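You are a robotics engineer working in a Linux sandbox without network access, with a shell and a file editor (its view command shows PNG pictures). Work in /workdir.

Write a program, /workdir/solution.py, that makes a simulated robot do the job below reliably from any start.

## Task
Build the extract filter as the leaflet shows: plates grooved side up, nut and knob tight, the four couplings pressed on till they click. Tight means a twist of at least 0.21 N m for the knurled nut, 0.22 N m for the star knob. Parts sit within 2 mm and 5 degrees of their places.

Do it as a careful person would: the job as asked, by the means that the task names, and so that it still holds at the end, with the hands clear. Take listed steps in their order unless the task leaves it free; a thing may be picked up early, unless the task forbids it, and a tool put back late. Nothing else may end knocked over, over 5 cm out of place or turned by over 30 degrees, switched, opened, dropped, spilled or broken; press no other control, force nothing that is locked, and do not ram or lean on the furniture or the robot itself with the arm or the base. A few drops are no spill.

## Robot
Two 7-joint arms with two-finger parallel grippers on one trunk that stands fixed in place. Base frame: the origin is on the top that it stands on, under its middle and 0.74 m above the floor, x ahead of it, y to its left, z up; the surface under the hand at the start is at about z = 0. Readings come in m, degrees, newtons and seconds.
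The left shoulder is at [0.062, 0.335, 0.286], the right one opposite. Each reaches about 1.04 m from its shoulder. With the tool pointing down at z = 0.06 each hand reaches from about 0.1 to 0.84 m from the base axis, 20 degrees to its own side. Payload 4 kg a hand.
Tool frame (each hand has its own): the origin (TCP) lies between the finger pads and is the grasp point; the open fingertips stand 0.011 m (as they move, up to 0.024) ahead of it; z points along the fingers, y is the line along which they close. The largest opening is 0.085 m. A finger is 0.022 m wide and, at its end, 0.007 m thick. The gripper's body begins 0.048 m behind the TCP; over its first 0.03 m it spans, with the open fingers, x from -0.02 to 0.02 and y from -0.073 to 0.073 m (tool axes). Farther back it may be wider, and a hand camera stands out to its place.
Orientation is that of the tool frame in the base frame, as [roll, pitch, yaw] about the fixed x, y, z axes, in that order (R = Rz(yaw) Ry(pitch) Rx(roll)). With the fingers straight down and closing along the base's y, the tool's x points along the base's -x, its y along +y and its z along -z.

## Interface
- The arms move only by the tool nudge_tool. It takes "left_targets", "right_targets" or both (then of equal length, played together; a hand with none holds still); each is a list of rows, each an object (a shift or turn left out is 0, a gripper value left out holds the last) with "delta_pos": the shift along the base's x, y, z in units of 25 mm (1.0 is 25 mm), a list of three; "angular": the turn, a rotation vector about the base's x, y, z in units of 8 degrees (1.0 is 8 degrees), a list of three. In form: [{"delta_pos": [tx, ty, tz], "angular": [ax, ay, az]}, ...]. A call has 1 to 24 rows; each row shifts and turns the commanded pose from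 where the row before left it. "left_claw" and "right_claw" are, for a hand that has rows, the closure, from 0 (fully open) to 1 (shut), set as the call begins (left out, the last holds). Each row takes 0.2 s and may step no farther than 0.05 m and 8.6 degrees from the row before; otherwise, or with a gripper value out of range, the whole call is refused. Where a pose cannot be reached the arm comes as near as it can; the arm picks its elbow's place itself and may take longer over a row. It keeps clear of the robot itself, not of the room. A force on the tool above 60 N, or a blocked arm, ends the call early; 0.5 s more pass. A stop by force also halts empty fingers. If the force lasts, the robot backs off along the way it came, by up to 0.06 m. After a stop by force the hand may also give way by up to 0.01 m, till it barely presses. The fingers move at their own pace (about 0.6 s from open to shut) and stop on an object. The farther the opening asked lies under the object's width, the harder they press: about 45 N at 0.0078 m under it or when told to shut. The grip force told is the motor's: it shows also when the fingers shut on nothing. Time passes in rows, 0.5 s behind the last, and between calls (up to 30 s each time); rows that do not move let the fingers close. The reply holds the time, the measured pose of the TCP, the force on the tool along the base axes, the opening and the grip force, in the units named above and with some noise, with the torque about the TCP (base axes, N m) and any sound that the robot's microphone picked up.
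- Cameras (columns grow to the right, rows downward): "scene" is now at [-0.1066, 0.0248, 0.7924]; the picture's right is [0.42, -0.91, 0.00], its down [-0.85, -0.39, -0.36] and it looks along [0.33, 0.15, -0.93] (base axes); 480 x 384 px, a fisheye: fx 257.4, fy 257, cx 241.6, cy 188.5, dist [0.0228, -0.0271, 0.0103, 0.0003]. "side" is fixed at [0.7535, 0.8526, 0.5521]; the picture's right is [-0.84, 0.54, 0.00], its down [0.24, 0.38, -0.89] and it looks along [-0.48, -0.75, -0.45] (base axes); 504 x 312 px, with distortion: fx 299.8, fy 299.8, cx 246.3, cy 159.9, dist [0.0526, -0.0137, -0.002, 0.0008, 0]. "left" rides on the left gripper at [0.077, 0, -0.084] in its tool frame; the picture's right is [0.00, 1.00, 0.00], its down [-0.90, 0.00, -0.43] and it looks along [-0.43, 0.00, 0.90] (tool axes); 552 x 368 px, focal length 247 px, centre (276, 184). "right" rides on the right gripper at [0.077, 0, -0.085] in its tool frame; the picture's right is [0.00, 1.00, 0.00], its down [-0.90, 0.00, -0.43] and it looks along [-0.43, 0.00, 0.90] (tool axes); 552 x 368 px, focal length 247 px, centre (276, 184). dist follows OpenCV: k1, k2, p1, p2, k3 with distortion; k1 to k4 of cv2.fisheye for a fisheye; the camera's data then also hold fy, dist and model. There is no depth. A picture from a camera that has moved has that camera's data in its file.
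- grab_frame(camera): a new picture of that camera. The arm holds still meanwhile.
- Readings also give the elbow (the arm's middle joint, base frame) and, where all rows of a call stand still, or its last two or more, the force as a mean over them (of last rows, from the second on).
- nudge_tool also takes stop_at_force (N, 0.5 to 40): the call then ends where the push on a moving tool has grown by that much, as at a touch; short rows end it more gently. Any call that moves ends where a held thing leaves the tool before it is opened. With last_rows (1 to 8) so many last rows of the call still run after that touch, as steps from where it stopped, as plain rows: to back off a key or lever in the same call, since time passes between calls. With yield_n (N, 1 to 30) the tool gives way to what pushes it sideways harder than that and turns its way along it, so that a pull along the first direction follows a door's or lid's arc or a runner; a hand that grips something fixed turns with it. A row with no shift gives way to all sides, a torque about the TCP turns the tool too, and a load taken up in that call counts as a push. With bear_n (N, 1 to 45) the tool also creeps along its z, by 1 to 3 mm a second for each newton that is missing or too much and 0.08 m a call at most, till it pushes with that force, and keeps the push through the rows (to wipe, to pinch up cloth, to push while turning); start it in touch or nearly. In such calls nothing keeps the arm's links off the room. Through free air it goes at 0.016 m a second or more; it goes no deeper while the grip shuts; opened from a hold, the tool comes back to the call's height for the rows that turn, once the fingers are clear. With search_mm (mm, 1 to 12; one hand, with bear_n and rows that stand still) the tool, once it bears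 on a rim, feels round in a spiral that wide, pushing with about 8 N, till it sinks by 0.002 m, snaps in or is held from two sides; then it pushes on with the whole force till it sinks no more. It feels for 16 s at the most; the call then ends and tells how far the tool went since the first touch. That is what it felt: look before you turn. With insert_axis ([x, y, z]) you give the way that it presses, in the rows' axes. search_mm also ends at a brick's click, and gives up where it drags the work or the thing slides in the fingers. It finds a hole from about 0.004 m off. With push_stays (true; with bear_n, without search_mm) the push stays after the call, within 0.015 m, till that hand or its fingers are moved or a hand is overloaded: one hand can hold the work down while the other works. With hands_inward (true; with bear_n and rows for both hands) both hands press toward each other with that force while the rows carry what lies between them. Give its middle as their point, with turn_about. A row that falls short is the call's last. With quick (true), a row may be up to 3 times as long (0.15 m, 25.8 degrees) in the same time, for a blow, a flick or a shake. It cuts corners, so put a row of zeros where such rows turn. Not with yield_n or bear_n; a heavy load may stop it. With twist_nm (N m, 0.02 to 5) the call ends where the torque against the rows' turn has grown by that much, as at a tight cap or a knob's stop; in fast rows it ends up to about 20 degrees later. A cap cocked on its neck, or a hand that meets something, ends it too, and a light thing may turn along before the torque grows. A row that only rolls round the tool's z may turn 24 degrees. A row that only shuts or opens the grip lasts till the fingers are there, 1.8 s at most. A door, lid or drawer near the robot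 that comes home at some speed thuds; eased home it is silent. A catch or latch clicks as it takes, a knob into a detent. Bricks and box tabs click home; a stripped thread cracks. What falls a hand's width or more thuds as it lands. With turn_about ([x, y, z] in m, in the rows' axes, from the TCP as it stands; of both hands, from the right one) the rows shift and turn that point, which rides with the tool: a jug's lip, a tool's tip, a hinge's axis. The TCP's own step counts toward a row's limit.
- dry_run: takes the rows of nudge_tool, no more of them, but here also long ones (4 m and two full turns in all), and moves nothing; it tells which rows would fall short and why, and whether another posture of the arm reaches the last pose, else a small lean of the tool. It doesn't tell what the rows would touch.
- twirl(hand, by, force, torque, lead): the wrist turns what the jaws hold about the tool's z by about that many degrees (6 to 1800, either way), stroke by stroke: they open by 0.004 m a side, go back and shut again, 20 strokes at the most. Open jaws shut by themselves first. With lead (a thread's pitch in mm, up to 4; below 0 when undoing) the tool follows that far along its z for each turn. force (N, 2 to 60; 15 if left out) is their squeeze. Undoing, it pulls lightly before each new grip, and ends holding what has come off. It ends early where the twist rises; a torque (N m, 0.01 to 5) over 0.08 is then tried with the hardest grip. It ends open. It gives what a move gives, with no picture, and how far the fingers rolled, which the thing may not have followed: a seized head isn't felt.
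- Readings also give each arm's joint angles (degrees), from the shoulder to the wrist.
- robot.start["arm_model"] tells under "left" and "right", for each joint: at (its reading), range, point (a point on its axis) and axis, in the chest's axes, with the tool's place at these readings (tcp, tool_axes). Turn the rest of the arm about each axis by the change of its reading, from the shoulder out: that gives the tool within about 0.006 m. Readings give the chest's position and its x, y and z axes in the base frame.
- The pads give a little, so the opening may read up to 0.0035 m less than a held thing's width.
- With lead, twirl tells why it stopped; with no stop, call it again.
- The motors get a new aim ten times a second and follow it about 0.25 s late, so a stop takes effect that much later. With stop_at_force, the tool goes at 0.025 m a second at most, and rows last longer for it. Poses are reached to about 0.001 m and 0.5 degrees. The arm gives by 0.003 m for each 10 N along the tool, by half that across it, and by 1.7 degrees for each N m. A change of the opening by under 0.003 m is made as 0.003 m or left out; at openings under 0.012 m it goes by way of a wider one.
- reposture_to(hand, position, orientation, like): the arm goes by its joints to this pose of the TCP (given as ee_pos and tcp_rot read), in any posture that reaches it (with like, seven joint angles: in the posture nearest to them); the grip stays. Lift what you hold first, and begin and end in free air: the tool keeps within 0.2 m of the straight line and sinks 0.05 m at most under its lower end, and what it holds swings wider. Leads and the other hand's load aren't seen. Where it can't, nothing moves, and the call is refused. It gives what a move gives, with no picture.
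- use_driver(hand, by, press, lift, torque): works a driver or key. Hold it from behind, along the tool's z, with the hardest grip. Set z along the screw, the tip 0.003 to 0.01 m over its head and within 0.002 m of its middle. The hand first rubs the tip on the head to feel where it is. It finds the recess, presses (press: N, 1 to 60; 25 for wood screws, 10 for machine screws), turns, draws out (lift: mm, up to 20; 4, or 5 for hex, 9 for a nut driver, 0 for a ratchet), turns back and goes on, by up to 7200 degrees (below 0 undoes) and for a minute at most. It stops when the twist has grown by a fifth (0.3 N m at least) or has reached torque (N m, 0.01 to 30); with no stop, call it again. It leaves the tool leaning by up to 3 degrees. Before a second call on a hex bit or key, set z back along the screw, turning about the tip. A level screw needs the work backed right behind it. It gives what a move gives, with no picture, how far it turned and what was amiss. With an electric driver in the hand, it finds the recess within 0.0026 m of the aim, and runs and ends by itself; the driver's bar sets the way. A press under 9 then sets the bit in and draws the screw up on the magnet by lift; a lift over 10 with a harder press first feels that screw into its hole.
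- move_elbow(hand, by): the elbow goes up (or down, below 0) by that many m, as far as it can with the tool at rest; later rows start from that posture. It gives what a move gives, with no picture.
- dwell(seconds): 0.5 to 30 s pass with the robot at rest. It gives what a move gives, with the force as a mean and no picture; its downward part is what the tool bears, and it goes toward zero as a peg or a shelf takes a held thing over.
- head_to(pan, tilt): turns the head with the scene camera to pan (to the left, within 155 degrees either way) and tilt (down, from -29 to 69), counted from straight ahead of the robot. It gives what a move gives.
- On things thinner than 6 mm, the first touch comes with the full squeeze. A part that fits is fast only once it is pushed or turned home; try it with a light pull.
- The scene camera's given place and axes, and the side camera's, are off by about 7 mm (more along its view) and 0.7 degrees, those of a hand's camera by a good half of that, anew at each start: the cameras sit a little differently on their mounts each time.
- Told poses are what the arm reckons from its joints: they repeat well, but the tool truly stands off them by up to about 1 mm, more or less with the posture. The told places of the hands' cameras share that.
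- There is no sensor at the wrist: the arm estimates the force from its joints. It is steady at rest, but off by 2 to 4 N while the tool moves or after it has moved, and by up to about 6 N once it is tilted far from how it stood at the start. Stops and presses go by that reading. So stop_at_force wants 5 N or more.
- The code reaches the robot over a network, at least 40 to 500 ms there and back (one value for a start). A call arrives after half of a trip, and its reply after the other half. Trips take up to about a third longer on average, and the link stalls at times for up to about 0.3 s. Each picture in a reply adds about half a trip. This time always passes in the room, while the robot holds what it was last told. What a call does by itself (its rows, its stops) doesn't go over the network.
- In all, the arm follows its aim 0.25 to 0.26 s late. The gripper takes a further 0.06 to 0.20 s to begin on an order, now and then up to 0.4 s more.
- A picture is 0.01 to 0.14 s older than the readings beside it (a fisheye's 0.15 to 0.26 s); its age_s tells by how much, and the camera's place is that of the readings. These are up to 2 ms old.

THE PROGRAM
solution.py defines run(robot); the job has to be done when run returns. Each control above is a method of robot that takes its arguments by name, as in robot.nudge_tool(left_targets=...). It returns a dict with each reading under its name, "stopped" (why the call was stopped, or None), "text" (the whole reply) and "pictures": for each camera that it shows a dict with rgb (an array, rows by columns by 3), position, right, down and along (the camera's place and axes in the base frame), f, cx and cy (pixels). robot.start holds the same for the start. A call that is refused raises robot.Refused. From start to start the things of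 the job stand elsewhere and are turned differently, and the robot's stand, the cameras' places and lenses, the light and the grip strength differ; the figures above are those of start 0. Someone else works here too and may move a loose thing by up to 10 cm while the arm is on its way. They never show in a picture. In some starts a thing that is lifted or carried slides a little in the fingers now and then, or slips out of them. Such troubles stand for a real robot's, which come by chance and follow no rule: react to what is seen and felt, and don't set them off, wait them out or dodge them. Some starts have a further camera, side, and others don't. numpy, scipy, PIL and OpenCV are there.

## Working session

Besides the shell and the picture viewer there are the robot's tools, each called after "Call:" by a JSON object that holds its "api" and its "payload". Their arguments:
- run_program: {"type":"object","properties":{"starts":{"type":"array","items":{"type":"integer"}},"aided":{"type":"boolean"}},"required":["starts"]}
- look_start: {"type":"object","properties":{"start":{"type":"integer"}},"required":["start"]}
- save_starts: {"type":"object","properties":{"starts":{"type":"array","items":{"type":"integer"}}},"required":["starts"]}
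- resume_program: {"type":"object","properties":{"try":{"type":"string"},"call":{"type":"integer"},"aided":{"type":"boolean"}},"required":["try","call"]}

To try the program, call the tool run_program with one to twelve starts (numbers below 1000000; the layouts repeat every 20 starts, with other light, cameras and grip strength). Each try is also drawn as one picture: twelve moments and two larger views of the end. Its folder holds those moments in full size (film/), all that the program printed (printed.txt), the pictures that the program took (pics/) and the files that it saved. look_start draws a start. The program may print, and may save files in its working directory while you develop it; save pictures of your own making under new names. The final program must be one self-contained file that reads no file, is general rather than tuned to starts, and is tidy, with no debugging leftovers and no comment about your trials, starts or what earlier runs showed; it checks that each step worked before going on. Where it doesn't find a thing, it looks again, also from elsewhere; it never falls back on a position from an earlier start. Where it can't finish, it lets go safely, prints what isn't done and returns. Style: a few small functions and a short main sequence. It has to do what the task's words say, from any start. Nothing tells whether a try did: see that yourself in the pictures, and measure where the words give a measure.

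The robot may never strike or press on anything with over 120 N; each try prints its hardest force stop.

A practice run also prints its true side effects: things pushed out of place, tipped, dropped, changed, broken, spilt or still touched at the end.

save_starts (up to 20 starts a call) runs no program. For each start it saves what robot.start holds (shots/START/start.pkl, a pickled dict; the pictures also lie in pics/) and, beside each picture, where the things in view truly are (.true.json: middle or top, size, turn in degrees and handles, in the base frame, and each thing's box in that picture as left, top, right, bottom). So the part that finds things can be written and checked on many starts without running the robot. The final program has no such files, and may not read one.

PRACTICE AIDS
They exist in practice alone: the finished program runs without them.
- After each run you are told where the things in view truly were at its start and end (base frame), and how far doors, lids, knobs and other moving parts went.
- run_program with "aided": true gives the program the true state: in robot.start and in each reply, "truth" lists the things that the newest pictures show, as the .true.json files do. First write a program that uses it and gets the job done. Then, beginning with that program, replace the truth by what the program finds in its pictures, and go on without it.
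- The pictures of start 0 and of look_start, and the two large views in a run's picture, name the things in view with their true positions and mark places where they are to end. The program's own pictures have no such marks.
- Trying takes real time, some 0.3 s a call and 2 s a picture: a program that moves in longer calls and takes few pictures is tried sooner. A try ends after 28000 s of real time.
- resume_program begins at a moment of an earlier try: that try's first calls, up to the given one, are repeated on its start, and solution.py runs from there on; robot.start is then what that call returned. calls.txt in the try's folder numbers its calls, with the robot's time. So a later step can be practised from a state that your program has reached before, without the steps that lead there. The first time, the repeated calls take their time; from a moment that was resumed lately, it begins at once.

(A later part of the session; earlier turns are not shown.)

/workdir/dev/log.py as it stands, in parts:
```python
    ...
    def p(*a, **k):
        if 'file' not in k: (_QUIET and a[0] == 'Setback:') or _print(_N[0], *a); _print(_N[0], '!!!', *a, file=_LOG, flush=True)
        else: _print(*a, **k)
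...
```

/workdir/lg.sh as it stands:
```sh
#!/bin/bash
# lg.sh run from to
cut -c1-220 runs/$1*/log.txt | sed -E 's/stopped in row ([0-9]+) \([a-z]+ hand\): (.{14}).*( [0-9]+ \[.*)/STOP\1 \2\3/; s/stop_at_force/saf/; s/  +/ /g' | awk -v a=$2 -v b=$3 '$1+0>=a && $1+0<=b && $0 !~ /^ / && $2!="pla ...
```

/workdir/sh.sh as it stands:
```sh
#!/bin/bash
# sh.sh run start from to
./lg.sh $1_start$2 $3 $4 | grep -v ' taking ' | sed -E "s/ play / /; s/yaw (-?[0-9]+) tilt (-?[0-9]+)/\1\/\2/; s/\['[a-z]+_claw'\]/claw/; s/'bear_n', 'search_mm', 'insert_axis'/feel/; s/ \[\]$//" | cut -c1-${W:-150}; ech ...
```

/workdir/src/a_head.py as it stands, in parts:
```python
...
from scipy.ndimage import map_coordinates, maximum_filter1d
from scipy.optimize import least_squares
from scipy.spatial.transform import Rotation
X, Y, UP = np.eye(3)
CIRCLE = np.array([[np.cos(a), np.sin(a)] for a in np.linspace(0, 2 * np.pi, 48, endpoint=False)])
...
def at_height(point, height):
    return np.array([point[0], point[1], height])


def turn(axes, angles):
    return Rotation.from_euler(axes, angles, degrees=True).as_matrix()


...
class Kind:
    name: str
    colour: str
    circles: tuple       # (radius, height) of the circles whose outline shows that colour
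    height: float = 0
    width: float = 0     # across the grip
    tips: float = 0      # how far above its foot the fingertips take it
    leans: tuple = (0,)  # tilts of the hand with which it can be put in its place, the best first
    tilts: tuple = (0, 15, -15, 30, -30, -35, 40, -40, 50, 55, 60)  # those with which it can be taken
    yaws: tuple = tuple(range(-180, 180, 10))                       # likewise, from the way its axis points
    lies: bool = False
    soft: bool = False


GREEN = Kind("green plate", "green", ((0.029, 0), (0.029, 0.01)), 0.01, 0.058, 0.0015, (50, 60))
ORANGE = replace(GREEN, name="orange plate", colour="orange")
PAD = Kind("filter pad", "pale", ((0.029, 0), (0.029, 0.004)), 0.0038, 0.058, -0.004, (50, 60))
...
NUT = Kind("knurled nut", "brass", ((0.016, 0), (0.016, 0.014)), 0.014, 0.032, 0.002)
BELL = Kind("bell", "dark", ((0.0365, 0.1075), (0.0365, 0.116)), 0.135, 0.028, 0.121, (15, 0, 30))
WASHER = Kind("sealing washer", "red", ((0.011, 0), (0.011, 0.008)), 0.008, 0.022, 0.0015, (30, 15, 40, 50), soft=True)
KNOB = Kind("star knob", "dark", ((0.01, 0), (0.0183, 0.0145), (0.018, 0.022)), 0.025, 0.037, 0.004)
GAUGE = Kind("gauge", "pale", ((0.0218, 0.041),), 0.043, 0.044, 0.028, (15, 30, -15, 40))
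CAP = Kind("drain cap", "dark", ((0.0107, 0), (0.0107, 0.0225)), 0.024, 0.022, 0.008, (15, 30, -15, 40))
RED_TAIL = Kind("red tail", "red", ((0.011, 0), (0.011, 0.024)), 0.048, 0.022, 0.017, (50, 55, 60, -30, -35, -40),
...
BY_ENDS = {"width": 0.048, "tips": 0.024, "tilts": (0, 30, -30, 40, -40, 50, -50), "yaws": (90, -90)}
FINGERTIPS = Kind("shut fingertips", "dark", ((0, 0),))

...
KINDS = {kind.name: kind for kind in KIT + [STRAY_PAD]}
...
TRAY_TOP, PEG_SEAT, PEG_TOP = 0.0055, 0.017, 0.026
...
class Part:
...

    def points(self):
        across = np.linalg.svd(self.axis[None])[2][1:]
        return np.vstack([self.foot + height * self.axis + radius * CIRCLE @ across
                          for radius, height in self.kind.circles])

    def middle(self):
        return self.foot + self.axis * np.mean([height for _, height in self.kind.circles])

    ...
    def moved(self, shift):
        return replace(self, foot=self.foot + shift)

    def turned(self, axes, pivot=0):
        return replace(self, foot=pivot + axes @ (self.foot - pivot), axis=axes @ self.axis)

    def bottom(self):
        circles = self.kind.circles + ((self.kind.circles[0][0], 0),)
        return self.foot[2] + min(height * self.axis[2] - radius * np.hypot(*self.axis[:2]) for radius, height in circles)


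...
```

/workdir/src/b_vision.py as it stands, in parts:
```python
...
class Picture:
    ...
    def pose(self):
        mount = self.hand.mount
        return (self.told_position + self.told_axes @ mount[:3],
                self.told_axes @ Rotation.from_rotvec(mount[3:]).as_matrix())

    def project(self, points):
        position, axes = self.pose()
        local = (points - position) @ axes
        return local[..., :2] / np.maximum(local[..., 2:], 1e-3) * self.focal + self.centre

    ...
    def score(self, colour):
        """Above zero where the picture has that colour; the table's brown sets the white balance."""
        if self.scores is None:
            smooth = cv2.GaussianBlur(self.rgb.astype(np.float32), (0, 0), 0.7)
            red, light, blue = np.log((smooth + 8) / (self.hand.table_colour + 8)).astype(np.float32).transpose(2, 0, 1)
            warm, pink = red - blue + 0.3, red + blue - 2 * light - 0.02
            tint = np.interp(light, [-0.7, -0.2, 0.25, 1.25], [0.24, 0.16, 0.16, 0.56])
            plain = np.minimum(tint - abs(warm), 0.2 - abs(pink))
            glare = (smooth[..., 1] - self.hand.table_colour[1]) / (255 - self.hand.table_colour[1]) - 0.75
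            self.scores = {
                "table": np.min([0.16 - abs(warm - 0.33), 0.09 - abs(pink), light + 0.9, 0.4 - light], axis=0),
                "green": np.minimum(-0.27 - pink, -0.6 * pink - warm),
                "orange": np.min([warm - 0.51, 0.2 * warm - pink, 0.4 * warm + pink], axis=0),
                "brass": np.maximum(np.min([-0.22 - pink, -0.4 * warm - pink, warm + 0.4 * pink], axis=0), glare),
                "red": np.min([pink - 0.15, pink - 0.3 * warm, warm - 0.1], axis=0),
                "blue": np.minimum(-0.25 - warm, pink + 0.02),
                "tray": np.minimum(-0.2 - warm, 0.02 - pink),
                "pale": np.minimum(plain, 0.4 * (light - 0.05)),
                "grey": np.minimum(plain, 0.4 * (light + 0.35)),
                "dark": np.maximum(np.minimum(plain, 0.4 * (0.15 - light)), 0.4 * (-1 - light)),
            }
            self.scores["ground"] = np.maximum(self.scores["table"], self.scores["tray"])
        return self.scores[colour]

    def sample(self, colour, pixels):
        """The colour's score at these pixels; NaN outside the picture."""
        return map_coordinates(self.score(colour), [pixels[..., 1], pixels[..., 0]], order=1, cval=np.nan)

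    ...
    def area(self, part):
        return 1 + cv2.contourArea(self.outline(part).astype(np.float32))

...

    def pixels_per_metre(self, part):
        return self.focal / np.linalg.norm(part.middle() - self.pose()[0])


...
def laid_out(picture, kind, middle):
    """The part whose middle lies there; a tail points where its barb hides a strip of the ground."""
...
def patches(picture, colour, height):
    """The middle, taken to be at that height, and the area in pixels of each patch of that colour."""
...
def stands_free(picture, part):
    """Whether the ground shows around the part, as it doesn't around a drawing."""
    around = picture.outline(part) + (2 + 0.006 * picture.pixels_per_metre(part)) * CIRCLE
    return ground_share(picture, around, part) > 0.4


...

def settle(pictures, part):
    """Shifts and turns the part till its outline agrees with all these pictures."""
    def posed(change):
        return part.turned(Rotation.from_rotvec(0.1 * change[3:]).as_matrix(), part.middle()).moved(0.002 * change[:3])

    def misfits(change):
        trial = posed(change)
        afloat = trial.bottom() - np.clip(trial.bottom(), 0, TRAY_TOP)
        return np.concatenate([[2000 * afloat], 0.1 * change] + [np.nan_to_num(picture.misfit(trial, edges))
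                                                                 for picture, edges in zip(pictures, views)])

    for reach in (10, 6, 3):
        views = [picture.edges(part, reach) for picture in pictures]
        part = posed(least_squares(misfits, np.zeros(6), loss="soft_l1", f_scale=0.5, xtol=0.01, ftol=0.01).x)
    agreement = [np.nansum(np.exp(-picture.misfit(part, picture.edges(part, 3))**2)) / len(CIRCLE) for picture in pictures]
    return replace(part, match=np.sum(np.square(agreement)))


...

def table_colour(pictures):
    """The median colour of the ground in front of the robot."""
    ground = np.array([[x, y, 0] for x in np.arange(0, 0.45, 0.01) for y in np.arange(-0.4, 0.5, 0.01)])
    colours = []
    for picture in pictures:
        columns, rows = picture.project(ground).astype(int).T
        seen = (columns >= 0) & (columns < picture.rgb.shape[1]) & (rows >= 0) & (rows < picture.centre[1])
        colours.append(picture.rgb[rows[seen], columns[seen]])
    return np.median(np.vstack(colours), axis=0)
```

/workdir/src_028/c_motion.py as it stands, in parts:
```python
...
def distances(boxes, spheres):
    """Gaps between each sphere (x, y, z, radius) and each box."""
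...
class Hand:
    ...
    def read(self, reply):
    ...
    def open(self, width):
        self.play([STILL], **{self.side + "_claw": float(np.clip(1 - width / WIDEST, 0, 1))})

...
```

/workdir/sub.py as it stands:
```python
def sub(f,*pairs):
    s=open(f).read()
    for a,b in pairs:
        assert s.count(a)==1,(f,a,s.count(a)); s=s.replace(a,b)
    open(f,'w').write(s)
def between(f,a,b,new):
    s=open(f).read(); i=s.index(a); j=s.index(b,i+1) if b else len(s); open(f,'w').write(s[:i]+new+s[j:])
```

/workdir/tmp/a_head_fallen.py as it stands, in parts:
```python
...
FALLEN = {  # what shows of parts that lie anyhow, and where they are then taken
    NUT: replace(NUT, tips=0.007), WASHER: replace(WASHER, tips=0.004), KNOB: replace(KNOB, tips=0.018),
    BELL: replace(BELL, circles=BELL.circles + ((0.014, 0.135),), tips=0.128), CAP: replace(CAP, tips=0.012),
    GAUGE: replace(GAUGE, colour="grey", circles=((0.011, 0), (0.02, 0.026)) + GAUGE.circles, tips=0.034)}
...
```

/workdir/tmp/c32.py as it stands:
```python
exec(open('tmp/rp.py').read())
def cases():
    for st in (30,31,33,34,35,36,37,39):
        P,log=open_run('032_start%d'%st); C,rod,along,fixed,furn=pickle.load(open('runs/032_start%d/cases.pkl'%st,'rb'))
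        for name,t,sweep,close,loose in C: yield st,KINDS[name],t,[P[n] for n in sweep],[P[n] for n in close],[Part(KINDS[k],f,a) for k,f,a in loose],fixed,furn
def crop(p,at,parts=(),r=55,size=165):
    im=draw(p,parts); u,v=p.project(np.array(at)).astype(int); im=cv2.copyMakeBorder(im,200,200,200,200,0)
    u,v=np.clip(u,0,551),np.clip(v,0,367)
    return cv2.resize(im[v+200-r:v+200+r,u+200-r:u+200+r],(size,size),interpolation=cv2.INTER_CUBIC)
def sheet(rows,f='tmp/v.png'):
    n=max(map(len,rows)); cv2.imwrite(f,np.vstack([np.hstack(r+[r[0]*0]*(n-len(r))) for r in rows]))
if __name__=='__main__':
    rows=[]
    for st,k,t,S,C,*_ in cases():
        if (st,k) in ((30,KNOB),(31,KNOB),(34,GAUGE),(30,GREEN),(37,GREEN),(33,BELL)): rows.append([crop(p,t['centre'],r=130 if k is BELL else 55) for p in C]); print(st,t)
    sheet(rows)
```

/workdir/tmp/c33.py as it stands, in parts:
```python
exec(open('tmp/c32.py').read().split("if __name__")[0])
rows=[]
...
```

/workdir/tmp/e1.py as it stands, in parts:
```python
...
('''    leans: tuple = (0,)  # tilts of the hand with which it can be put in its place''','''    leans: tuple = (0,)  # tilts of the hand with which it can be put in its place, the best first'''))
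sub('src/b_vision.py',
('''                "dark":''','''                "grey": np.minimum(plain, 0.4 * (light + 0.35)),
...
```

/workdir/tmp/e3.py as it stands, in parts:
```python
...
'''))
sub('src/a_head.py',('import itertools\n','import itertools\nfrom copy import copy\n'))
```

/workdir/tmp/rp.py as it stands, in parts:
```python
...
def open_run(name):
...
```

View /workdir/tmp/v.png

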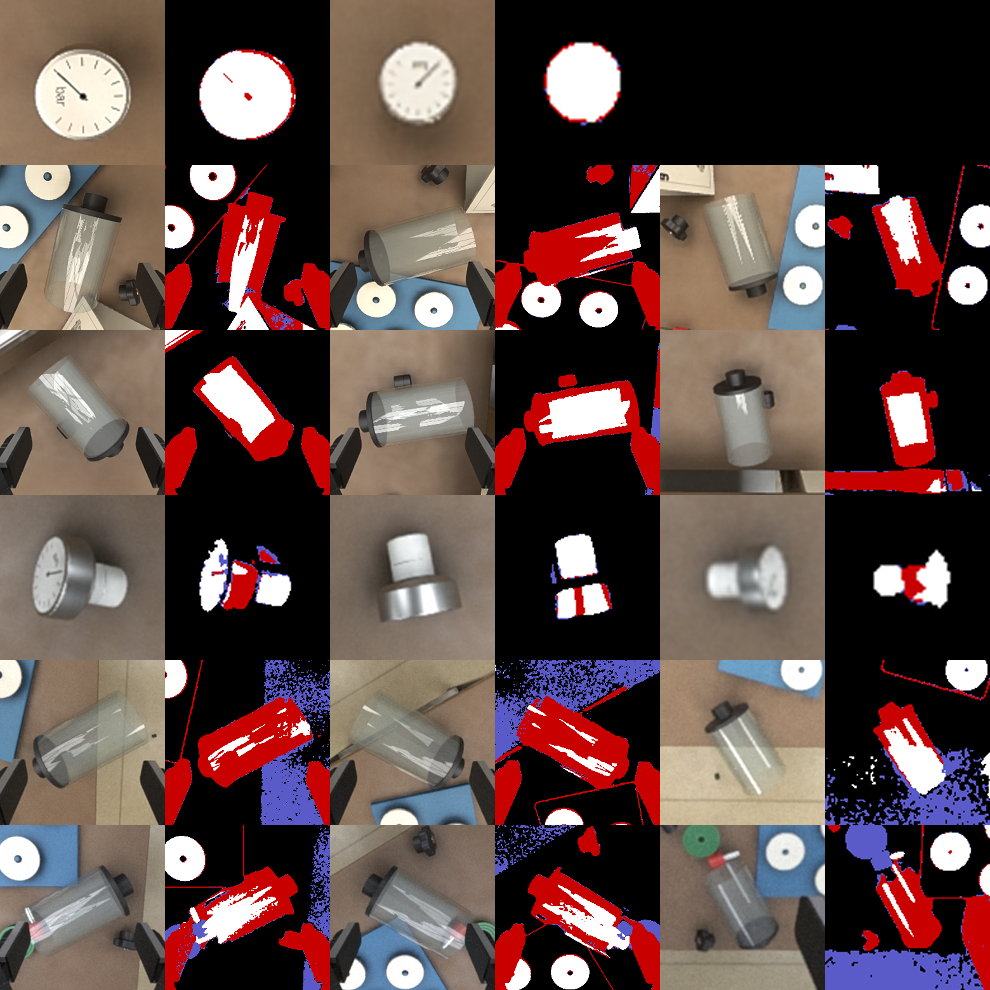

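```bash
cd /workdir; cp -r src src_031; python3 - <<'E'
from sub import *
sub('src/a_head.py', ('''FINGERTIPS = Kind(''', '''FALLEN = {  # how parts show and are taken when they lie anyhow
    KNOB: {"tips": 0.019}, CAP: {"tips": 0.016}, NUT: {"tips": 0.007}, WASHER: {"tips": 0.004},
    GAUGE: {"tips": 0.035, "colour": "neutral", "circles": ((0.011, 0), (0.0218, 0.028), (0.0218, 0.041))},
    BELL: {"tips": 0.112, "colour": "neutral", "circles": ((0.035, 0), (0.0365, 0.116), (0.014, 0.135)), "width": 0.073}}
FINGERTIPS = Kind('''),
('''    lies: bool = False
''', '''    pattern: tuple = ()  # height, radii and least contrast of the face that tells its two ends apart
    lies: bool = False
'''),
('0.01, 0.058, 0.0015, (50, 60))\nORANGE', '0.01, 0.058, 0.0015, (50, 60),\n             pattern=(0.01, (0.009, 0.026), 0.015))\nORANGE'),
('0.024, 0.022, 0.008, (15, 30, -15, 40))', '0.024, 0.022, 0.008, (15, 30, -15, 40),\n           pattern=(0, (0.001, 0.008), 0.06))'),
('''    def points(self):
        across = np.linalg.svd(self.axis[None])[2][1:]
        return np.vstack([self.foot + height * self.axis + radius * CIRCLE @ across
                          for radius, height in self.kind.circles])
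''', '''    def points(self, circles=None):
        across = np.linalg.svd(self.axis[None])[2][1:]
        return np.vstack([self.foot + height * self.axis + radius * CIRCLE @ across
                          for radius, height in circles or self.kind.circles])
'''))
sub('src/b_vision.py', ('''            self.scores["ground"] = np.maximum(self.scores["table"], self.scores["tray"])
''', '''            self.scores.update(ground=np.maximum(self.scores["table"], self.scores["tray"]), light=light,
                               neutral=np.maximum(self.scores["grey"], self.scores["dark"]))
'''))
between('src/b_vision.py', 'def settle(', 'def table_colour', '''def strays(pictures, kind):
    """Places where the pictures show a patch of about that kind's colour and size, those that most agree about first."""
    places = [middle for picture in pictures for middle, area in patches(picture, kind.colour, min(0.03, kind.width / 2))
              for part in [laid_out(picture, kind, middle)] if 0.25 < area / picture.area(part) < 2.5 and stands_free(picture, part)]
    return sorted(places, key=lambda place: -np.exp(-(np.linalg.norm(places - place, axis=1) / kind.width)**2).sum())


def settle(pictures, part):
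    """Shifts and turns the part till its outline agrees with all these pictures."""
    def posed(change):
        return part.turned(Rotation.from_rotvec(0.1 * change[3:]).as_matrix(), part.middle()).moved(0.002 * change[:3])

    def misfits(change):
        trial = posed(change)
        afloat = trial.bottom() - np.clip(trial.bottom(), 0, TRAY_TOP)
        return np.concatenate([[2000 * afloat], 0.1 * change] + [np.nan_to_num(picture.misfit(trial, edges))
                                                                 for picture, edges in zip(pictures, views)])

    for share in (0.7, 0.35, 0.15):
        views = [picture.edges(part, max(3, share * part.radius() * picture.pixels_per_metre(part))) for picture in pictures]
        part = posed(least_squares(misfits, np.zeros(6), loss="soft_l1", f_scale=0.5, xtol=0.01, ftol=0.01).x)
    misfit = np.concatenate([picture.misfit(part, picture.edges(part, 4)) for picture in pictures])
    return replace(part, match=np.nansum(np.exp(-(misfit / 1.5)**2)) / len(misfit))


def pattern_shown(picture, part):
    """Above zero if the picture shows the grooves or the hole that the part should have toward it, below zero if not."""
    height, radii, least = part.kind.pattern
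    rings = picture.sample("light", picture.project(part.points([(radius, height) for radius in np.linspace(*radii, 24)])))
    toward = picture.pose()[0] - part.middle()
    facing_it = (1 if height else -1) * part.axis @ toward / np.linalg.norm(toward)
    return max(0, facing_it - 0.15) * np.nan_to_num(np.median(rings.reshape(24, -1), axis=1).std() - least)


def pose_of(pictures, kind, place):
    """The part near that place, standing, lying or upended, as it agrees best with these close pictures."""
    seen = [min((middle for middle, _ in patches(picture, kind.colour, place[2])), default=place,
                key=lambda middle: np.linalg.norm(middle - place)) for picture in pictures]
    guesses = [Part(kind, np.median(seen + [place], axis=0) - kind.height / 2 * axis, axis)
               for axis in [UP, -UP] + [turn("ZY", [yaw, 78]) @ UP for yaw in range(0, 360, 45)]]
    part = max((settle(pictures, guess.moved(-guess.bottom() * UP)) for guess in guesses), key=lambda part: part.match)
    upended = replace(part, foot=part.foot + kind.height * part.axis, axis=-part.axis)
    return max((part, upended), key=lambda way: sum(pattern_shown(picture, way) for picture in pictures if kind.pattern))


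''')
E
cat > tmp/c34.py <<'E'
exec(open('tmp/c32.py').read().split("if __name__")[0])
import time
rows=[]
for st,k,t,S,C,loose,fixed,furn in cases():
    K=replace(k,**FALLEN.get(k,{})); c=np.array(t['centre']); t0=time.time()
    B=np.array([b for b in fixed+furn if b[-1]>.027])
    pl=[p for p in strays(S,K) if distances(B,np.array([[*p[:2],-1,0]])).min()>0 and all(np.linalg.norm((p-o.middle())[:2])>o.radius() for o in loose)]
    e=[int(1000*np.linalg.norm((p-c)[:2])) for p in pl]
    good=[p for p in pl if np.linalg.norm((p-c)[:2])<.04]; place=good[0] if good else c
    q=pose_of(C,K,place)
    print(st,k.name,'cands',e[:4],'views',len(C),'tilt',t['tilt'],'->',int(np.degrees(np.arccos(q.axis[2]))),'err',((q.foot+q.axis*k.height/2-c)*1000).round(),'m %.2f'%q.match,'%.1fs'%(time.time()-t0))
    rows.append(crop(C[0],c,[q],r=130 if k is BELL else 55,size=140))
sheet([rows[i:i+7] for i in range(0,len(rows),7)])
E
python3 tmp/c34.py
```

```text
30 star knob cands [8, 8, 7, 7] views 6 tilt 180 -> 83 err [ 3.  3. -7.] m 0.69 0.9s
30 green plate cands [4, 4, 10, 10] views 3 tilt 180 -> 177 err [-1.  0.  2.] m 0.87 0.4s
31 star knob cands [1, 0, 0, 3] views 6 tilt 66 -> 70 err [-0. -0. -0.] m 0.76 0.7s
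31 gauge cands [13, 13, 13, 13] views 2 tilt 0 -> 160 err [-2. -2. 23.] m 0.69 0.4s
31 bell cands [17, 4] views 6 tilt 90 -> 80 err [-40.   7.  -5.] m 0.25 0.8s
33 star knob cands [5, 5, 6, 5] views 5 tilt 180 -> 85 err [-4.  1. -8.] m 0.77 0.5s
33 green plate cands [1, 1, 1, 1] views 6 tilt 90 -> 90 err [ 0.  1. -1.] m 0.72 0.6s
33 bell cands [10, 3, 3, 10] views 5 tilt 90 -> 90 err [-1.  0. -1.] m 0.47 0.7s
34 star knob cands [4, 6, 2, 1] views 2 tilt 73 -> 74 err [ 1. -2. -2.] m 0.74 0.3s
34 gauge cands [6, 6, 7, 7] views 6 tilt 68 -> 68 err [ -3.  -1. -10.] m 0.33 0.6s
34 green plate cands [2, 2, 1, 2] views 6 tilt 90 -> 89 err [ 1.  0. -2.] m 0.61 0.6s
34 bell cands [156, 34, 10, 6] views 6 tilt 90 -> 77 err [-30. -20.  10.] m 0.22 1.0sTraceback (most recent call last):
  File "/workdir/tmp/c34.py", line 10, in <module>
    q=pose_of(C,K,place)
  File "<string>", line 227, in pose_of
  File "<string>", line 227, in <genexpr>
  File "<string>", line 208, in settle
ValueError: need at least one array to concatenate
```

```bash
cd /workdir; cat > tmp/c35.py <<'E'
exec(open('tmp/c32.py').read().split("if __name__")[0])
rows=[]
for st,k,t,S,C,loose,fixed,furn in cases():
    if (st,k) not in ((30,KNOB),(31,GAUGE),(34,GAUGE),(31,BELL)): continue
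    K=replace(k,**FALLEN.get(k,{})); c=np.array(t['centre']); q=pose_of(C,K,c)
    if k is KNOB:
        u=settle(C,Part(K,at_height(c,.022),-UP)); print(u.foot,u.axis,u.match,q.foot,q.axis,q.match,q.bottom()); rows.append([crop(p,c,[u]) for p in C])
    rows.append([crop(p,c,[q],r=130 if k is BELL else 55) for p in C])
sheet(rows)
E
python3 tmp/c35.py
```

```text
[0.4067 0.4527 0.0245] [-0.0676  0.072  -0.9951] 0.48140880764497723 [0.3921 0.4437 0.0046] [0.7882 0.6045 0.1156] 0.6869198240904721 -0.011868156870647214
```

View /workdir/tmp/v.png

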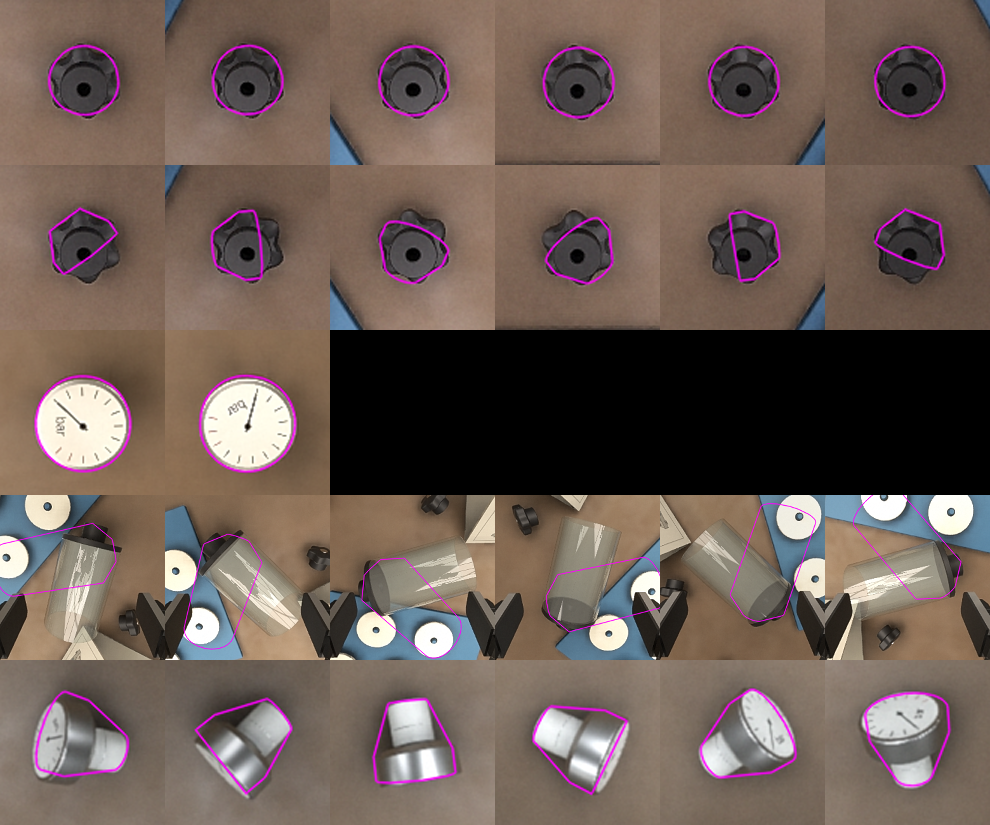

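```bash
cd /workdir; python3 - <<'E'
from sub import *
between('src/a_head.py', 'FALLEN = {', 'FINGERTIPS =', '''FALLEN = {  # how parts show and are taken when they lie anyhow
    KNOB: {"tips": 0.019, "circles": ((0.01, 0), (0.01, 0.014), (0.0187, 0.0145), (0.018, 0.024))},
    GAUGE: {"tips": 0.035, "circles": ((0.011, 0), (0.011, 0.027), (0.0218, 0.028), (0.0218, 0.042)), "colour": "neutral"},
    BELL: {"tips": 0.112, "circles": ((0.036, 0), (0.0365, 0.116), (0.014, 0.116), (0.014, 0.135)), "colour": "neutral",
           "width": 0.073},
    CAP: {"tips": 0.016}, NUT: {"tips": 0.007}, WASHER: {"tips": 0.004}}
''')
sub('src/a_head.py', ('import least_squares', 'import least_squares, minimize'))
sub('src/b_vision.py', ('''    def pixels_per_metre(self, part):''', '''    def contrast(self, part):
        """By how much more the part's silhouette shows its colour than a band around it does."""
        circles = np.rint(self.project(part.points()).clip(-999, 999)).astype(np.int32).reshape(-1, len(CIRCLE), 2)
        within = np.zeros(self.rgb.shape[:2], np.uint8)
        for first in range(len(circles)):
            cv2.fillConvexPoly(within, cv2.convexHull(np.vstack(circles[first:first + 2])), 1)
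        around = cv2.dilate(within, np.ones((3, 3), np.uint8), iterations=int(0.3 * part.radius() * self.pixels_per_metre(part)))
        coloured = (self.score(part.kind.colour) > 0).view(np.uint8)
        return cv2.mean(coloured, within)[0] - cv2.mean(coloured, around - within)[0]

    def pixels_per_metre(self, part):'''))
between('src/b_vision.py', 'def settle(', 'def pattern_shown', '''def settle(pictures, part, steps):
    """Shifts and turns the part, resting on the table or the tray, till its silhouette agrees with all these pictures."""
    def posed(change):
        trial = part.turned(Rotation.from_rotvec(0.3 * change[3:] @ across).as_matrix(), part.middle())
        floor = np.clip(part.bottom() + 0.003 * change[2], 0, TRAY_TOP)
        return trial.moved(at_height(0.3 * part.radius() * change, floor - trial.bottom()))

    across = np.linalg.svd(part.axis[None])[2][1:]
    best = minimize(lambda change: -np.mean([picture.contrast(posed(change)) for picture in pictures]), np.zeros(5),
                    method="Nelder-Mead", options={"initial_simplex": np.eye(6)[:, 1:], "maxfev": steps})
    return replace(posed(best.x), match=-best.fun)


''')
between('src/b_vision.py', '    part = max((settle(', '    upended =', '''    rough = sorted((settle(pictures, guess.moved(-guess.bottom() * UP), 50) for guess in guesses), key=lambda part: part.match)
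    part = max((settle(pictures, guess, 150) for guess in rough[-3:]), key=lambda part: part.match)
''')
E
sed -i 's/^    K=replace(k,\*\*FALLEN.get(k,{})); c=np.array(t\[.centre.\]); t0=time.time()/    if not C: continue\n&/' tmp/c34.py; python3 tmp/c34.py
```

```text
30 star knob cands [8, 8, 7, 7] views 6 tilt 180 -> 178 err [-0. -0. -1.] m 0.87 2.9s
30 green plate cands [4, 4, 10, 10] views 3 tilt 180 -> 177 err [-1.  0.  1.] m 0.96 1.4s
31 star knob cands [1, 0, 0, 3] views 6 tilt 66 -> 73 err [-1.  0.  1.] m 0.84 2.6s
31 gauge cands [13, 13, 13, 13] views 2 tilt 0 -> 42 err [9. 4. 2.] m 0.91 0.9s
31 bell cands [17, 4] views 6 tilt 90 -> 89 err [-1.  0. -1.] m 0.72 2.9s
33 star knob cands [5, 5, 6, 5] views 5 tilt 180 -> 179 err [ 0.  1. -1.] m 0.87 2.2s
33 green plate cands [1, 1, 1, 1] views 6 tilt 90 -> 89 err [0. 0. 0.] m 0.91 2.2s
33 bell cands [10, 3, 3, 10] views 5 tilt 90 -> 89 err [ 2.  1. -1.] m 0.82 2.4s
34 star knob cands [4, 6, 2, 1] views 2 tilt 73 -> 80 err [ 1. -3.  2.] m 0.80 0.8s
34 gauge cands [6, 6, 7, 7] views 6 tilt 68 -> 73 err [ 1. -1.  1.] m 0.59 2.6s
34 green plate cands [2, 2, 1, 2] views 6 tilt 90 -> 89 err [2. 0. 0.] m 0.90 2.2s
34 bell cands [156, 34, 10, 6] views 6 tilt 90 -> 89 err [ 0. -1. -1.] m 0.65 3.0s
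35 bell cands [2, 2, 6, 7] views 6 tilt 90 -> 89 err [-0. -1.  0.] m 0.82 2.8s
36 star knob cands [0, 0, 0, 0] views 6 tilt 65 -> 72 err [-1. -0.  1.] m 0.84 2.4s
36 green plate cands [2, 2, 2, 2] views 5 tilt 90 -> 89 err [-0.  0.  0.] m 0.93 1.9s
36 bell cands [21, 21, 16, 16] views 6 tilt 90 -> 89 err [ -6. -18.  -0.] m 0.72 2.9s
37 star knob cands [2, 2, 1, 1] views 6 tilt 65 -> 72 err [-2. -0.  1.] m 0.81 2.5s
37 green plate cands [2, 2, 10, 10] views 6 tilt 0 -> 0 err [0. 0. 0.] m 0.97 2.3s
37 bell cands [859, 859, 855, 855] views 6 tilt 90 -> 89 err [-1. -1.  0.] m 0.77 2.9s
39 green plate cands [0, 0, 0, 0] views 6 tilt 90 -> 90 err [0. 0. 0.] m 0.93 2.6s
39 bell cands [6, 7, 4, 4] views 6 tilt 90 -> 89 err [-0. -0. -1.] m 0.85 3.3s
```

```bash
cd /workdir; python3 - <<'E'
from sub import *
sub('src/b_vision.py', ('''    across = np.linalg.svd(part.axis[None])[2][1:]
    best = minimize(lambda change: -np.mean([picture.contrast(posed(change)) for picture in pictures]), np.zeros(5),
                    method="Nelder-Mead", options={"initial_simplex": np.eye(6)[:, 1:], "maxfev": steps})
''', '''    def demerit(change):
        trial = posed(change)
        return -np.mean([picture.contrast(trial) for picture in pictures]) - 0.04 * trial.axis[2]**64  # level is likelier

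    across = np.linalg.svd(part.axis[None])[2][1:]
    best = minimize(demerit, np.zeros(5), method="Nelder-Mead", options={"initial_simplex": np.eye(6)[:, 1:], "maxfev": steps})
'''))
E
cat > tmp/c36.py <<'E'
exec(open('tmp/c32.py').read().split("if __name__")[0])
rows=[]; done=set()
for st,k,t,S,C,loose,fixed,furn in cases():
    B=np.array([b for b in fixed+furn if b[-1]>.027]); c=np.array(t['centre'])
    def cands(K,others): return [p for p in strays(S,K) if distances(B,np.array([[*p[:2],-1,0]])).min()>0 and all(np.linalg.norm((p-o.middle())[:2])>o.radius() for o in others)]
    if k in (BELL,GAUGE):
        print(st,k.name,[[int(1000*np.linalg.norm((p-c)[:2])) for p in cands(K,loose)][:4] for K in (k,replace(k,**FALLEN[k]))], end=' ')
        q=pose_of(C,replace(k,**FALLEN[k]),c); print(int(np.degrees(np.arccos(q.axis[2]))),'%.2f'%q.match)
    if k is BELL:
        for kk in (CAP,GAUGE):
            for K in [kk]+[replace(kk,**FALLEN[kk])]*(kk is GAUGE):
                pl=cands(K,loose)
                if pl:
                    p=min(S,key=lambda p:np.linalg.norm(p.project(pl[0])-p.centre+[0,60])); im=crop(p,pl[0],r=30,size=110); cv2.putText(im,'%d %s'%(st,K.colour),(2,12),0,.4,(0,255,255)); rows.append(im)
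sheet([rows[i:i+9] for i in range(0,len(rows),9)])
E
python3 tmp/c36.py
```

```text
31 gauge [[13, 13, 14, 14], [13, 13, 13, 13]] 0 0.94
31 bell [[315, 315, 377, 378], [17, 4]] 89 0.72
33 bell [[29, 30, 23, 1025], [10, 3, 3, 10]] 89 0.82
34 gauge [[13, 14, 14, 15], [6, 6, 7, 7]] 73 0.59
34 bell [[18, 0, 20, 20], [156, 34, 10, 6]] 89 0.65
35 bell [[7, 4, 6, 32], [2, 2, 6, 7]] 89 0.82
36 bell [[14, 13, 8, 35], [21, 21, 16, 16]] 89 0.78
37 bell [[10, 19, 7, 25], [859, 859, 855, 855]] 89 0.77
39 bell [[7, 808, 818, 26], [6, 7, 4, 4]] 89 0.85
```

View /workdir/tmp/v.png

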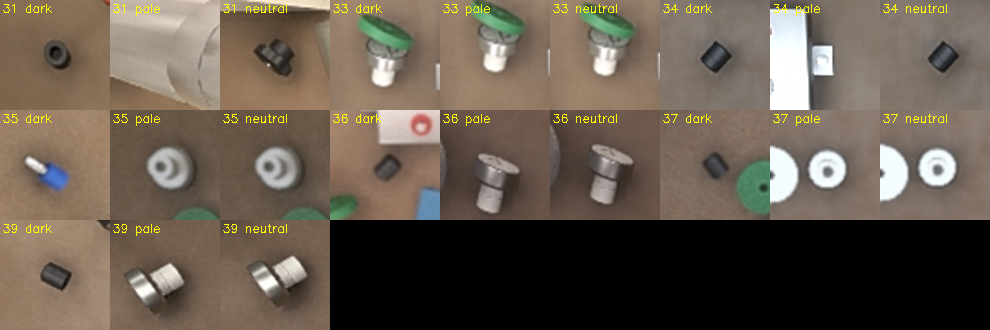

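```bash
cd /workdir; cat > tmp/c37.py <<'E'
exec(open('tmp/c32.py').read().split("if __name__")[0])
def raw(picture,part):
    height, radii, least = part.kind.pattern
    rings = picture.sample("light", picture.project(part.points([(radius, height) for radius in np.linspace(*radii, 24)]))).reshape(24,-1)
    return 1000*np.median(rings,axis=1).std(), 1000*np.median(rings.std(axis=0))
for st,k,t,S,C,loose,fixed,furn in cases():
    if k is GREEN:
        q=pose_of(C,k,np.array(t['centre'])); u=replace(q,foot=q.foot+.01*q.axis,axis=-q.axis)
        f=lambda w:[tuple(np.round(raw(p,w)).astype(int).tolist()) for p in C if w.axis@(p.pose()[0]-w.middle())/np.linalg.norm(p.pose()[0]-w.middle())>.15]
        print(st,t['tilt'],'chosen',f(q),'other',f(u),'%.2f'%(C[0].pixels_per_metre(q)/1000))
for st in range(100,112):
    P,log=open_run('031_start%d'%st); o=[]
    for n,kn,foot in re.findall(r'(\d+) fit take (\w+ plate) \[(.*?)\]',log):
        q=Part(KINDS[kn],np.array(foot.split(),float)); o.append(tuple(np.round(raw(P[int(n)],q)).astype(int).tolist()))
    print(st,o[:5],'%.2f'%(P[int(n)].pixels_per_metre(q)/1000))
E
python3 tmp/c37.py
```

```text
30 180 chosen [] other [(12, 11), (9, 11), (3, 6)] 1.21
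33 90 chosen [(35, 48), (39, 44), (33, 51)] other [(41, 44)] 1.34
34 90 chosen [(28, 40), (34, 40), (32, 57)] other [(5, 16)] 1.30
36 90 chosen [(27, 39), (38, 34)] other [(9, 16), (27, 24)] 1.43
37 0 chosen [(62, 63), (58, 63), (54, 58), (51, 53), (54, 55), (53, 59)] other [] 1.18
39 90 chosen [(36, 41), (40, 34)] other [(6, 17), (10, 17)] 1.40
100 [(101, 102), (111, 116), (133, 137), (107, 122), (116, 119)] 1.25
101 [(88, 89), (125, 127), (87, 91), (96, 105), (101, 102)] 1.25
102 [(88, 89), (155, 158), (129, 135), (95, 97), (85, 89)] 1.26
103 [(86, 88), (103, 104), (85, 95), (88, 89), (115, 118)] 1.23
104 [(117, 120), (136, 143), (124, 125), (141, 147), (119, 125)] 1.21
105 [(97, 101), (114, 117), (71, 72), (84, 86), (67, 70)] 1.19
106 [(124, 127), (95, 102), (100, 101), (146, 153), (118, 123)] 1.25
107 [(96, 97), (104, 110), (97, 100), (63, 65), (91, 92)] 1.20
108 [(68, 71), (98, 95), (79, 80), (79, 80), (60, 82)] 1.26
109 [(65, 66), (76, 80), (71, 70), (78, 80), (68, 71)] 1.24
110 [(103, 105), (92, 99), (100, 106), (84, 95), (123, 124)] 1.21
111 [(100, 103), (39, 113), (73, 76), (83, 81), (60, 80)] 1.23
```

```bash
cd /workdir; cat runs/031_start*/log.txt runs/025_start*/log.txt | python3 -c "
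import sys,re,collections
D=collections.defaultdict(list)
for l in sys.stdin:
    m=re.search(r'fit (take|line_up) ([a-z ]+) \[.*match (\S+)',l)
    if m: D[m.group(1),m.group(2)].append(float(m.group(3)))
for k in sorted(D): print(k,len(D[k]),sorted(D[k])[:9],'med',sorted(D[k])[len(D[k])//2])
"; grep -h '!!!' runs/031_start*/log.txt | wc -l
```

```text
('line_up', 'bell') 22 [0.62, 0.65, 0.65, 0.65, 0.67, 0.67, 0.67, 0.69, 0.69] med 0.71
('line_up', 'blue tail') 22 [0.35, 0.35, 0.38, 0.4, 0.4, 0.42, 0.42, 0.42, 0.44] med 0.48
('line_up', 'drain cap') 22 [0.5, 0.52, 0.52, 0.52, 0.54, 0.54, 0.54, 0.54, 0.54] med 0.56
('line_up', 'filter pad') 108 [0.42, 0.46, 0.46, 0.46, 0.46, 0.48, 0.48, 0.48, 0.48] med 0.58
('line_up', 'gauge') 21 [0.0, 0.21, 0.38, 0.42, 0.42, 0.5, 0.5, 0.5, 0.5] med 0.52
('line_up', 'green plate') 66 [0.0, 0.67, 0.71, 0.71, 0.71, 0.71, 0.71, 0.73, 0.73] med 0.83
('line_up', 'knurled nut') 22 [0.29, 0.29, 0.33, 0.33, 0.38, 0.4, 0.4, 0.42, 0.42] med 0.5
('line_up', 'orange plate') 44 [0.0, 0.0, 0.56, 0.62, 0.69, 0.71, 0.77, 0.77, 0.79] med 0.9
('line_up', 'pressure disc') 22 [0.48, 0.52, 0.54, 0.56, 0.56, 0.56, 0.58, 0.58, 0.58] med 0.6
('line_up', 'red tail') 22 [0.44, 0.44, 0.46, 0.46, 0.48, 0.54, 0.54, 0.54, 0.58] med 0.79
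('line_up', 'sealing washer') 21 [0.62, 0.65, 0.65, 0.65, 0.67, 0.67, 0.67, 0.67, 0.69] med 0.71
('line_up', 'star knob') 25 [0.25, 0.25, 0.25, 0.27, 0.27, 0.29, 0.29, 0.29, 0.31] med 0.33
('take', 'bell') 22 [0.77, 0.79, 0.81, 0.83, 0.85, 0.85, 0.85, 0.88, 0.88] med 0.88
('take', 'blue tail') 64 [0.73, 0.75, 0.75, 0.75, 0.75, 0.75, 0.75, 0.75, 0.77] med 0.79
('take', 'drain cap') 23 [0.9, 0.94, 0.96, 0.98, 1.0, 1.0, 1.0, 1.0, 1.0] med 1.0
('take', 'filter pad') 121 [0.31, 0.48, 0.5, 0.52, 0.54, 0.58, 0.6, 0.77, 0.81] med 1.0
('take', 'gauge') 25 [0.0, 0.0, 0.0, 1.0, 1.0, 1.0, 1.0, 1.0, 1.0] med 1.0
('take', 'green plate') 78 [1.0, 1.0, 1.0, 1.0, 1.0, 1.0, 1.0, 1.0, 1.0] med 1.0
('take', 'knurled nut') 31 [0.79, 0.83, 0.83, 0.98, 0.98, 0.98, 1.0, 1.0, 1.0] med 1.0
('take', 'orange plate') 52 [0.94, 0.98, 1.0, 1.0, 1.0, 1.0, 1.0, 1.0, 1.0] med 1.0
('take', 'pressure disc') 23 [0.94, 1.0, 1.0, 1.0, 1.0, 1.0, 1.0, 1.0, 1.0] med 1.0
('take', 'red tail') 70 [0.67, 0.71, 0.79, 0.79, 0.79, 0.79, 0.81, 0.81, 0.81] med 1.0
('take', 'sealing washer') 26 [1.0, 1.0, 1.0, 1.0, 1.0, 1.0, 1.0, 1.0, 1.0] med 1.0
('take', 'star knob') 33 [0.0, 0.44, 0.5, 0.54, 0.67, 0.71, 0.73, 0.75, 0.75] med 0.81
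28
```

```bash
cd /workdir; f(){ W=150 ./sh.sh 031 $1 $2 $3 | grep -v -E 'placing|travel'; }; f 100 271 276; f 100 622 627; f 104 326 330; f 104 620 625; f 107 364 368; f 111 102 106
```

```text
271 fit take green plate [ 0.1121 -0.0435 0. ] shift mm [ 0.3 -0.1 0. ] match 1.00
272 l 594.6 [ 0.1199 -0.0457 0.0522] -19/50 F [3.6, -0.5, -0.5] op 0.0703 0.0 1 ['saf']
273 l 596.6 [ 0.1195 -0.0459 0.0223] -20/49 F [3.3, 0.0, -0.8] op 0.0703 0.2 1 ['saf']
274 fit is_there green plate [ 0.112 -0.0433 0. ] shift mm [-0.1 0.1 0. ] match 1.00
275 l 598.3 [ 0.1193 -0.0461 0.023 ] -19/50 F [3.8, 0.3, -1.0] op 0.0577 45.7 1 claw
276 !!! Setback: the green plate is not in the fingers

622 fit take blue tail [0.4469 0.3897 0.011 ] shift mm [3. 1.1 0. ] match 0.77
622 fit take blue tail [0.447 0.3898 0.011 ] shift mm [0. 0. 0.] match 0.77
623 l 1739.4 [0.4388 0.4123 0.058 ] -70/-40 F [0.0, 2.5, 3.0] op 0.0344 0.0 1 ['saf']
624 l 1741.5 [0.439 0.4121 0.0275] -70/-40 F [-0.7, 2.3, 3.0] op 0.0344 0.2 1 ['saf']
625 fit is_there blue tail [0.4469 0.39 0.0102] shift mm [-0.1 0.2 -0.8] match 0.69
626 l 1743.5 [0.4391 0.4122 0.0277] -70/-40 F [-0.7, 2.4, 3.0] op 0.0218 47.8 1 claw
627 !!! Setback: the blue tail is not in the fingers

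326 l 692.8 [ 0.087 -0.1641 0.0519] 0/50 F [0.4, -2.4, 0.9] op 0.0709 0.1 1 ['saf']
327 l 694.7 [ 0.0873 -0.1647 0.0228] 0/49 F [-1.6, -3.2, 1.9] op 0.0709 0.0 1 ['saf']
328 fit is_there pressure disc [ 0.0793 -0.1641 -0.0001] shift mm [ 0.2 0.4 -0.1] match 1.00
329 l 696.7 [ 0.0873 -0.1645 0.023 ] 0/49 F [-1.8, -3.6, 1.9] op 0.0561 47.6 1 claw
330 !!! Setback: the pressure disc is not in the fingers

620 l 1667.3 [ 0.3841 -0.2029 0.057 ] -182/50 F [0.4, -2.4, 2.2] op 0.034 0.1 1 ['saf']
621 l 1669.2 [ 0.3836 -0.2027 0.025 ] -182/50 F [1.6, -1.8, 2.4] op 0.034 0.2 1 ['saf']
622 fit is_there red tail [ 0.4131 -0.2039 0.0111] shift mm [0.2 0.2 0.1] match 0.98
623 l 1670.9 [ 0.3837 -0.2026 0.0255] -183/50 F [1.8, -1.9, 2.5] op 0.0221 42.4 1 claw
624 l 1672.0 [ 0.3845 -0.2029 0.0658] -183/49 F [-0.9, -2.1, 0.0] op 0.0221 42.8 foot [ 0.4136 -0.2045 0.0512] 1
625 !!! Setback: the red tail is not in the fingers

364 l 895.6 [0.3642 0.0036 0.1877] 29/29 F [-1.9, 2.6, -0.1] op 0.0335 0.1 9
365 l 899.9 [0.3644 0.004 0.099 ] 29/30 F [-0.3, 1.7, 1.3] op 0.0335 0.0 2 ['saf']
366 fit take sealing washer [0.3621 0.0029 0. ] shift mm [-0.2 0.6 0. ] match 1.00
367 l 902.2 [0.3645 0.0044 0.0575] 29/30 F [-2.3, -0.1, 1.5] op 0.0335 0.0 1 ['saf']
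368 l 903.7 [0.3652 0.0041 0.0427] 29/30 F [0.0, 1.4, 2.0] op 0.0335 0.0 STOP1 the force on t 1 ['saf']
368 !!! Setback: the hand did not get down to the sealing washer

102 r 221.9 [ 0.3995 -0.2997 0.1168] -208/-10 F [1.3, -0.7, 0.8] op 0.0709 0.1 14
103 r 225.4 [ 0.3906 -0.3883 0.0938] 78/47 F [1.0, -0.5, 0.4] op 0.0709 0.0 14
104 r 228.1 [ 0.3887 -0.4006 0.0936] 69/49 F [2.5, -0.7, 1.1] op 0.0709 0.0 10
105 fit take orange plate [ 0.3865 -0.4078 0. ] shift mm [1.8 1.1 0. ] match 0.94
106 r 230.6 [ 0.3902 -0.3985 0.0857] 69/48 F [1.7, -0.3, -0.2] op 0.0709 0.0 STOP1 the arm was bl 1 ['saf']
106 !!! Setback: the hand did not get down to the orange plate
```

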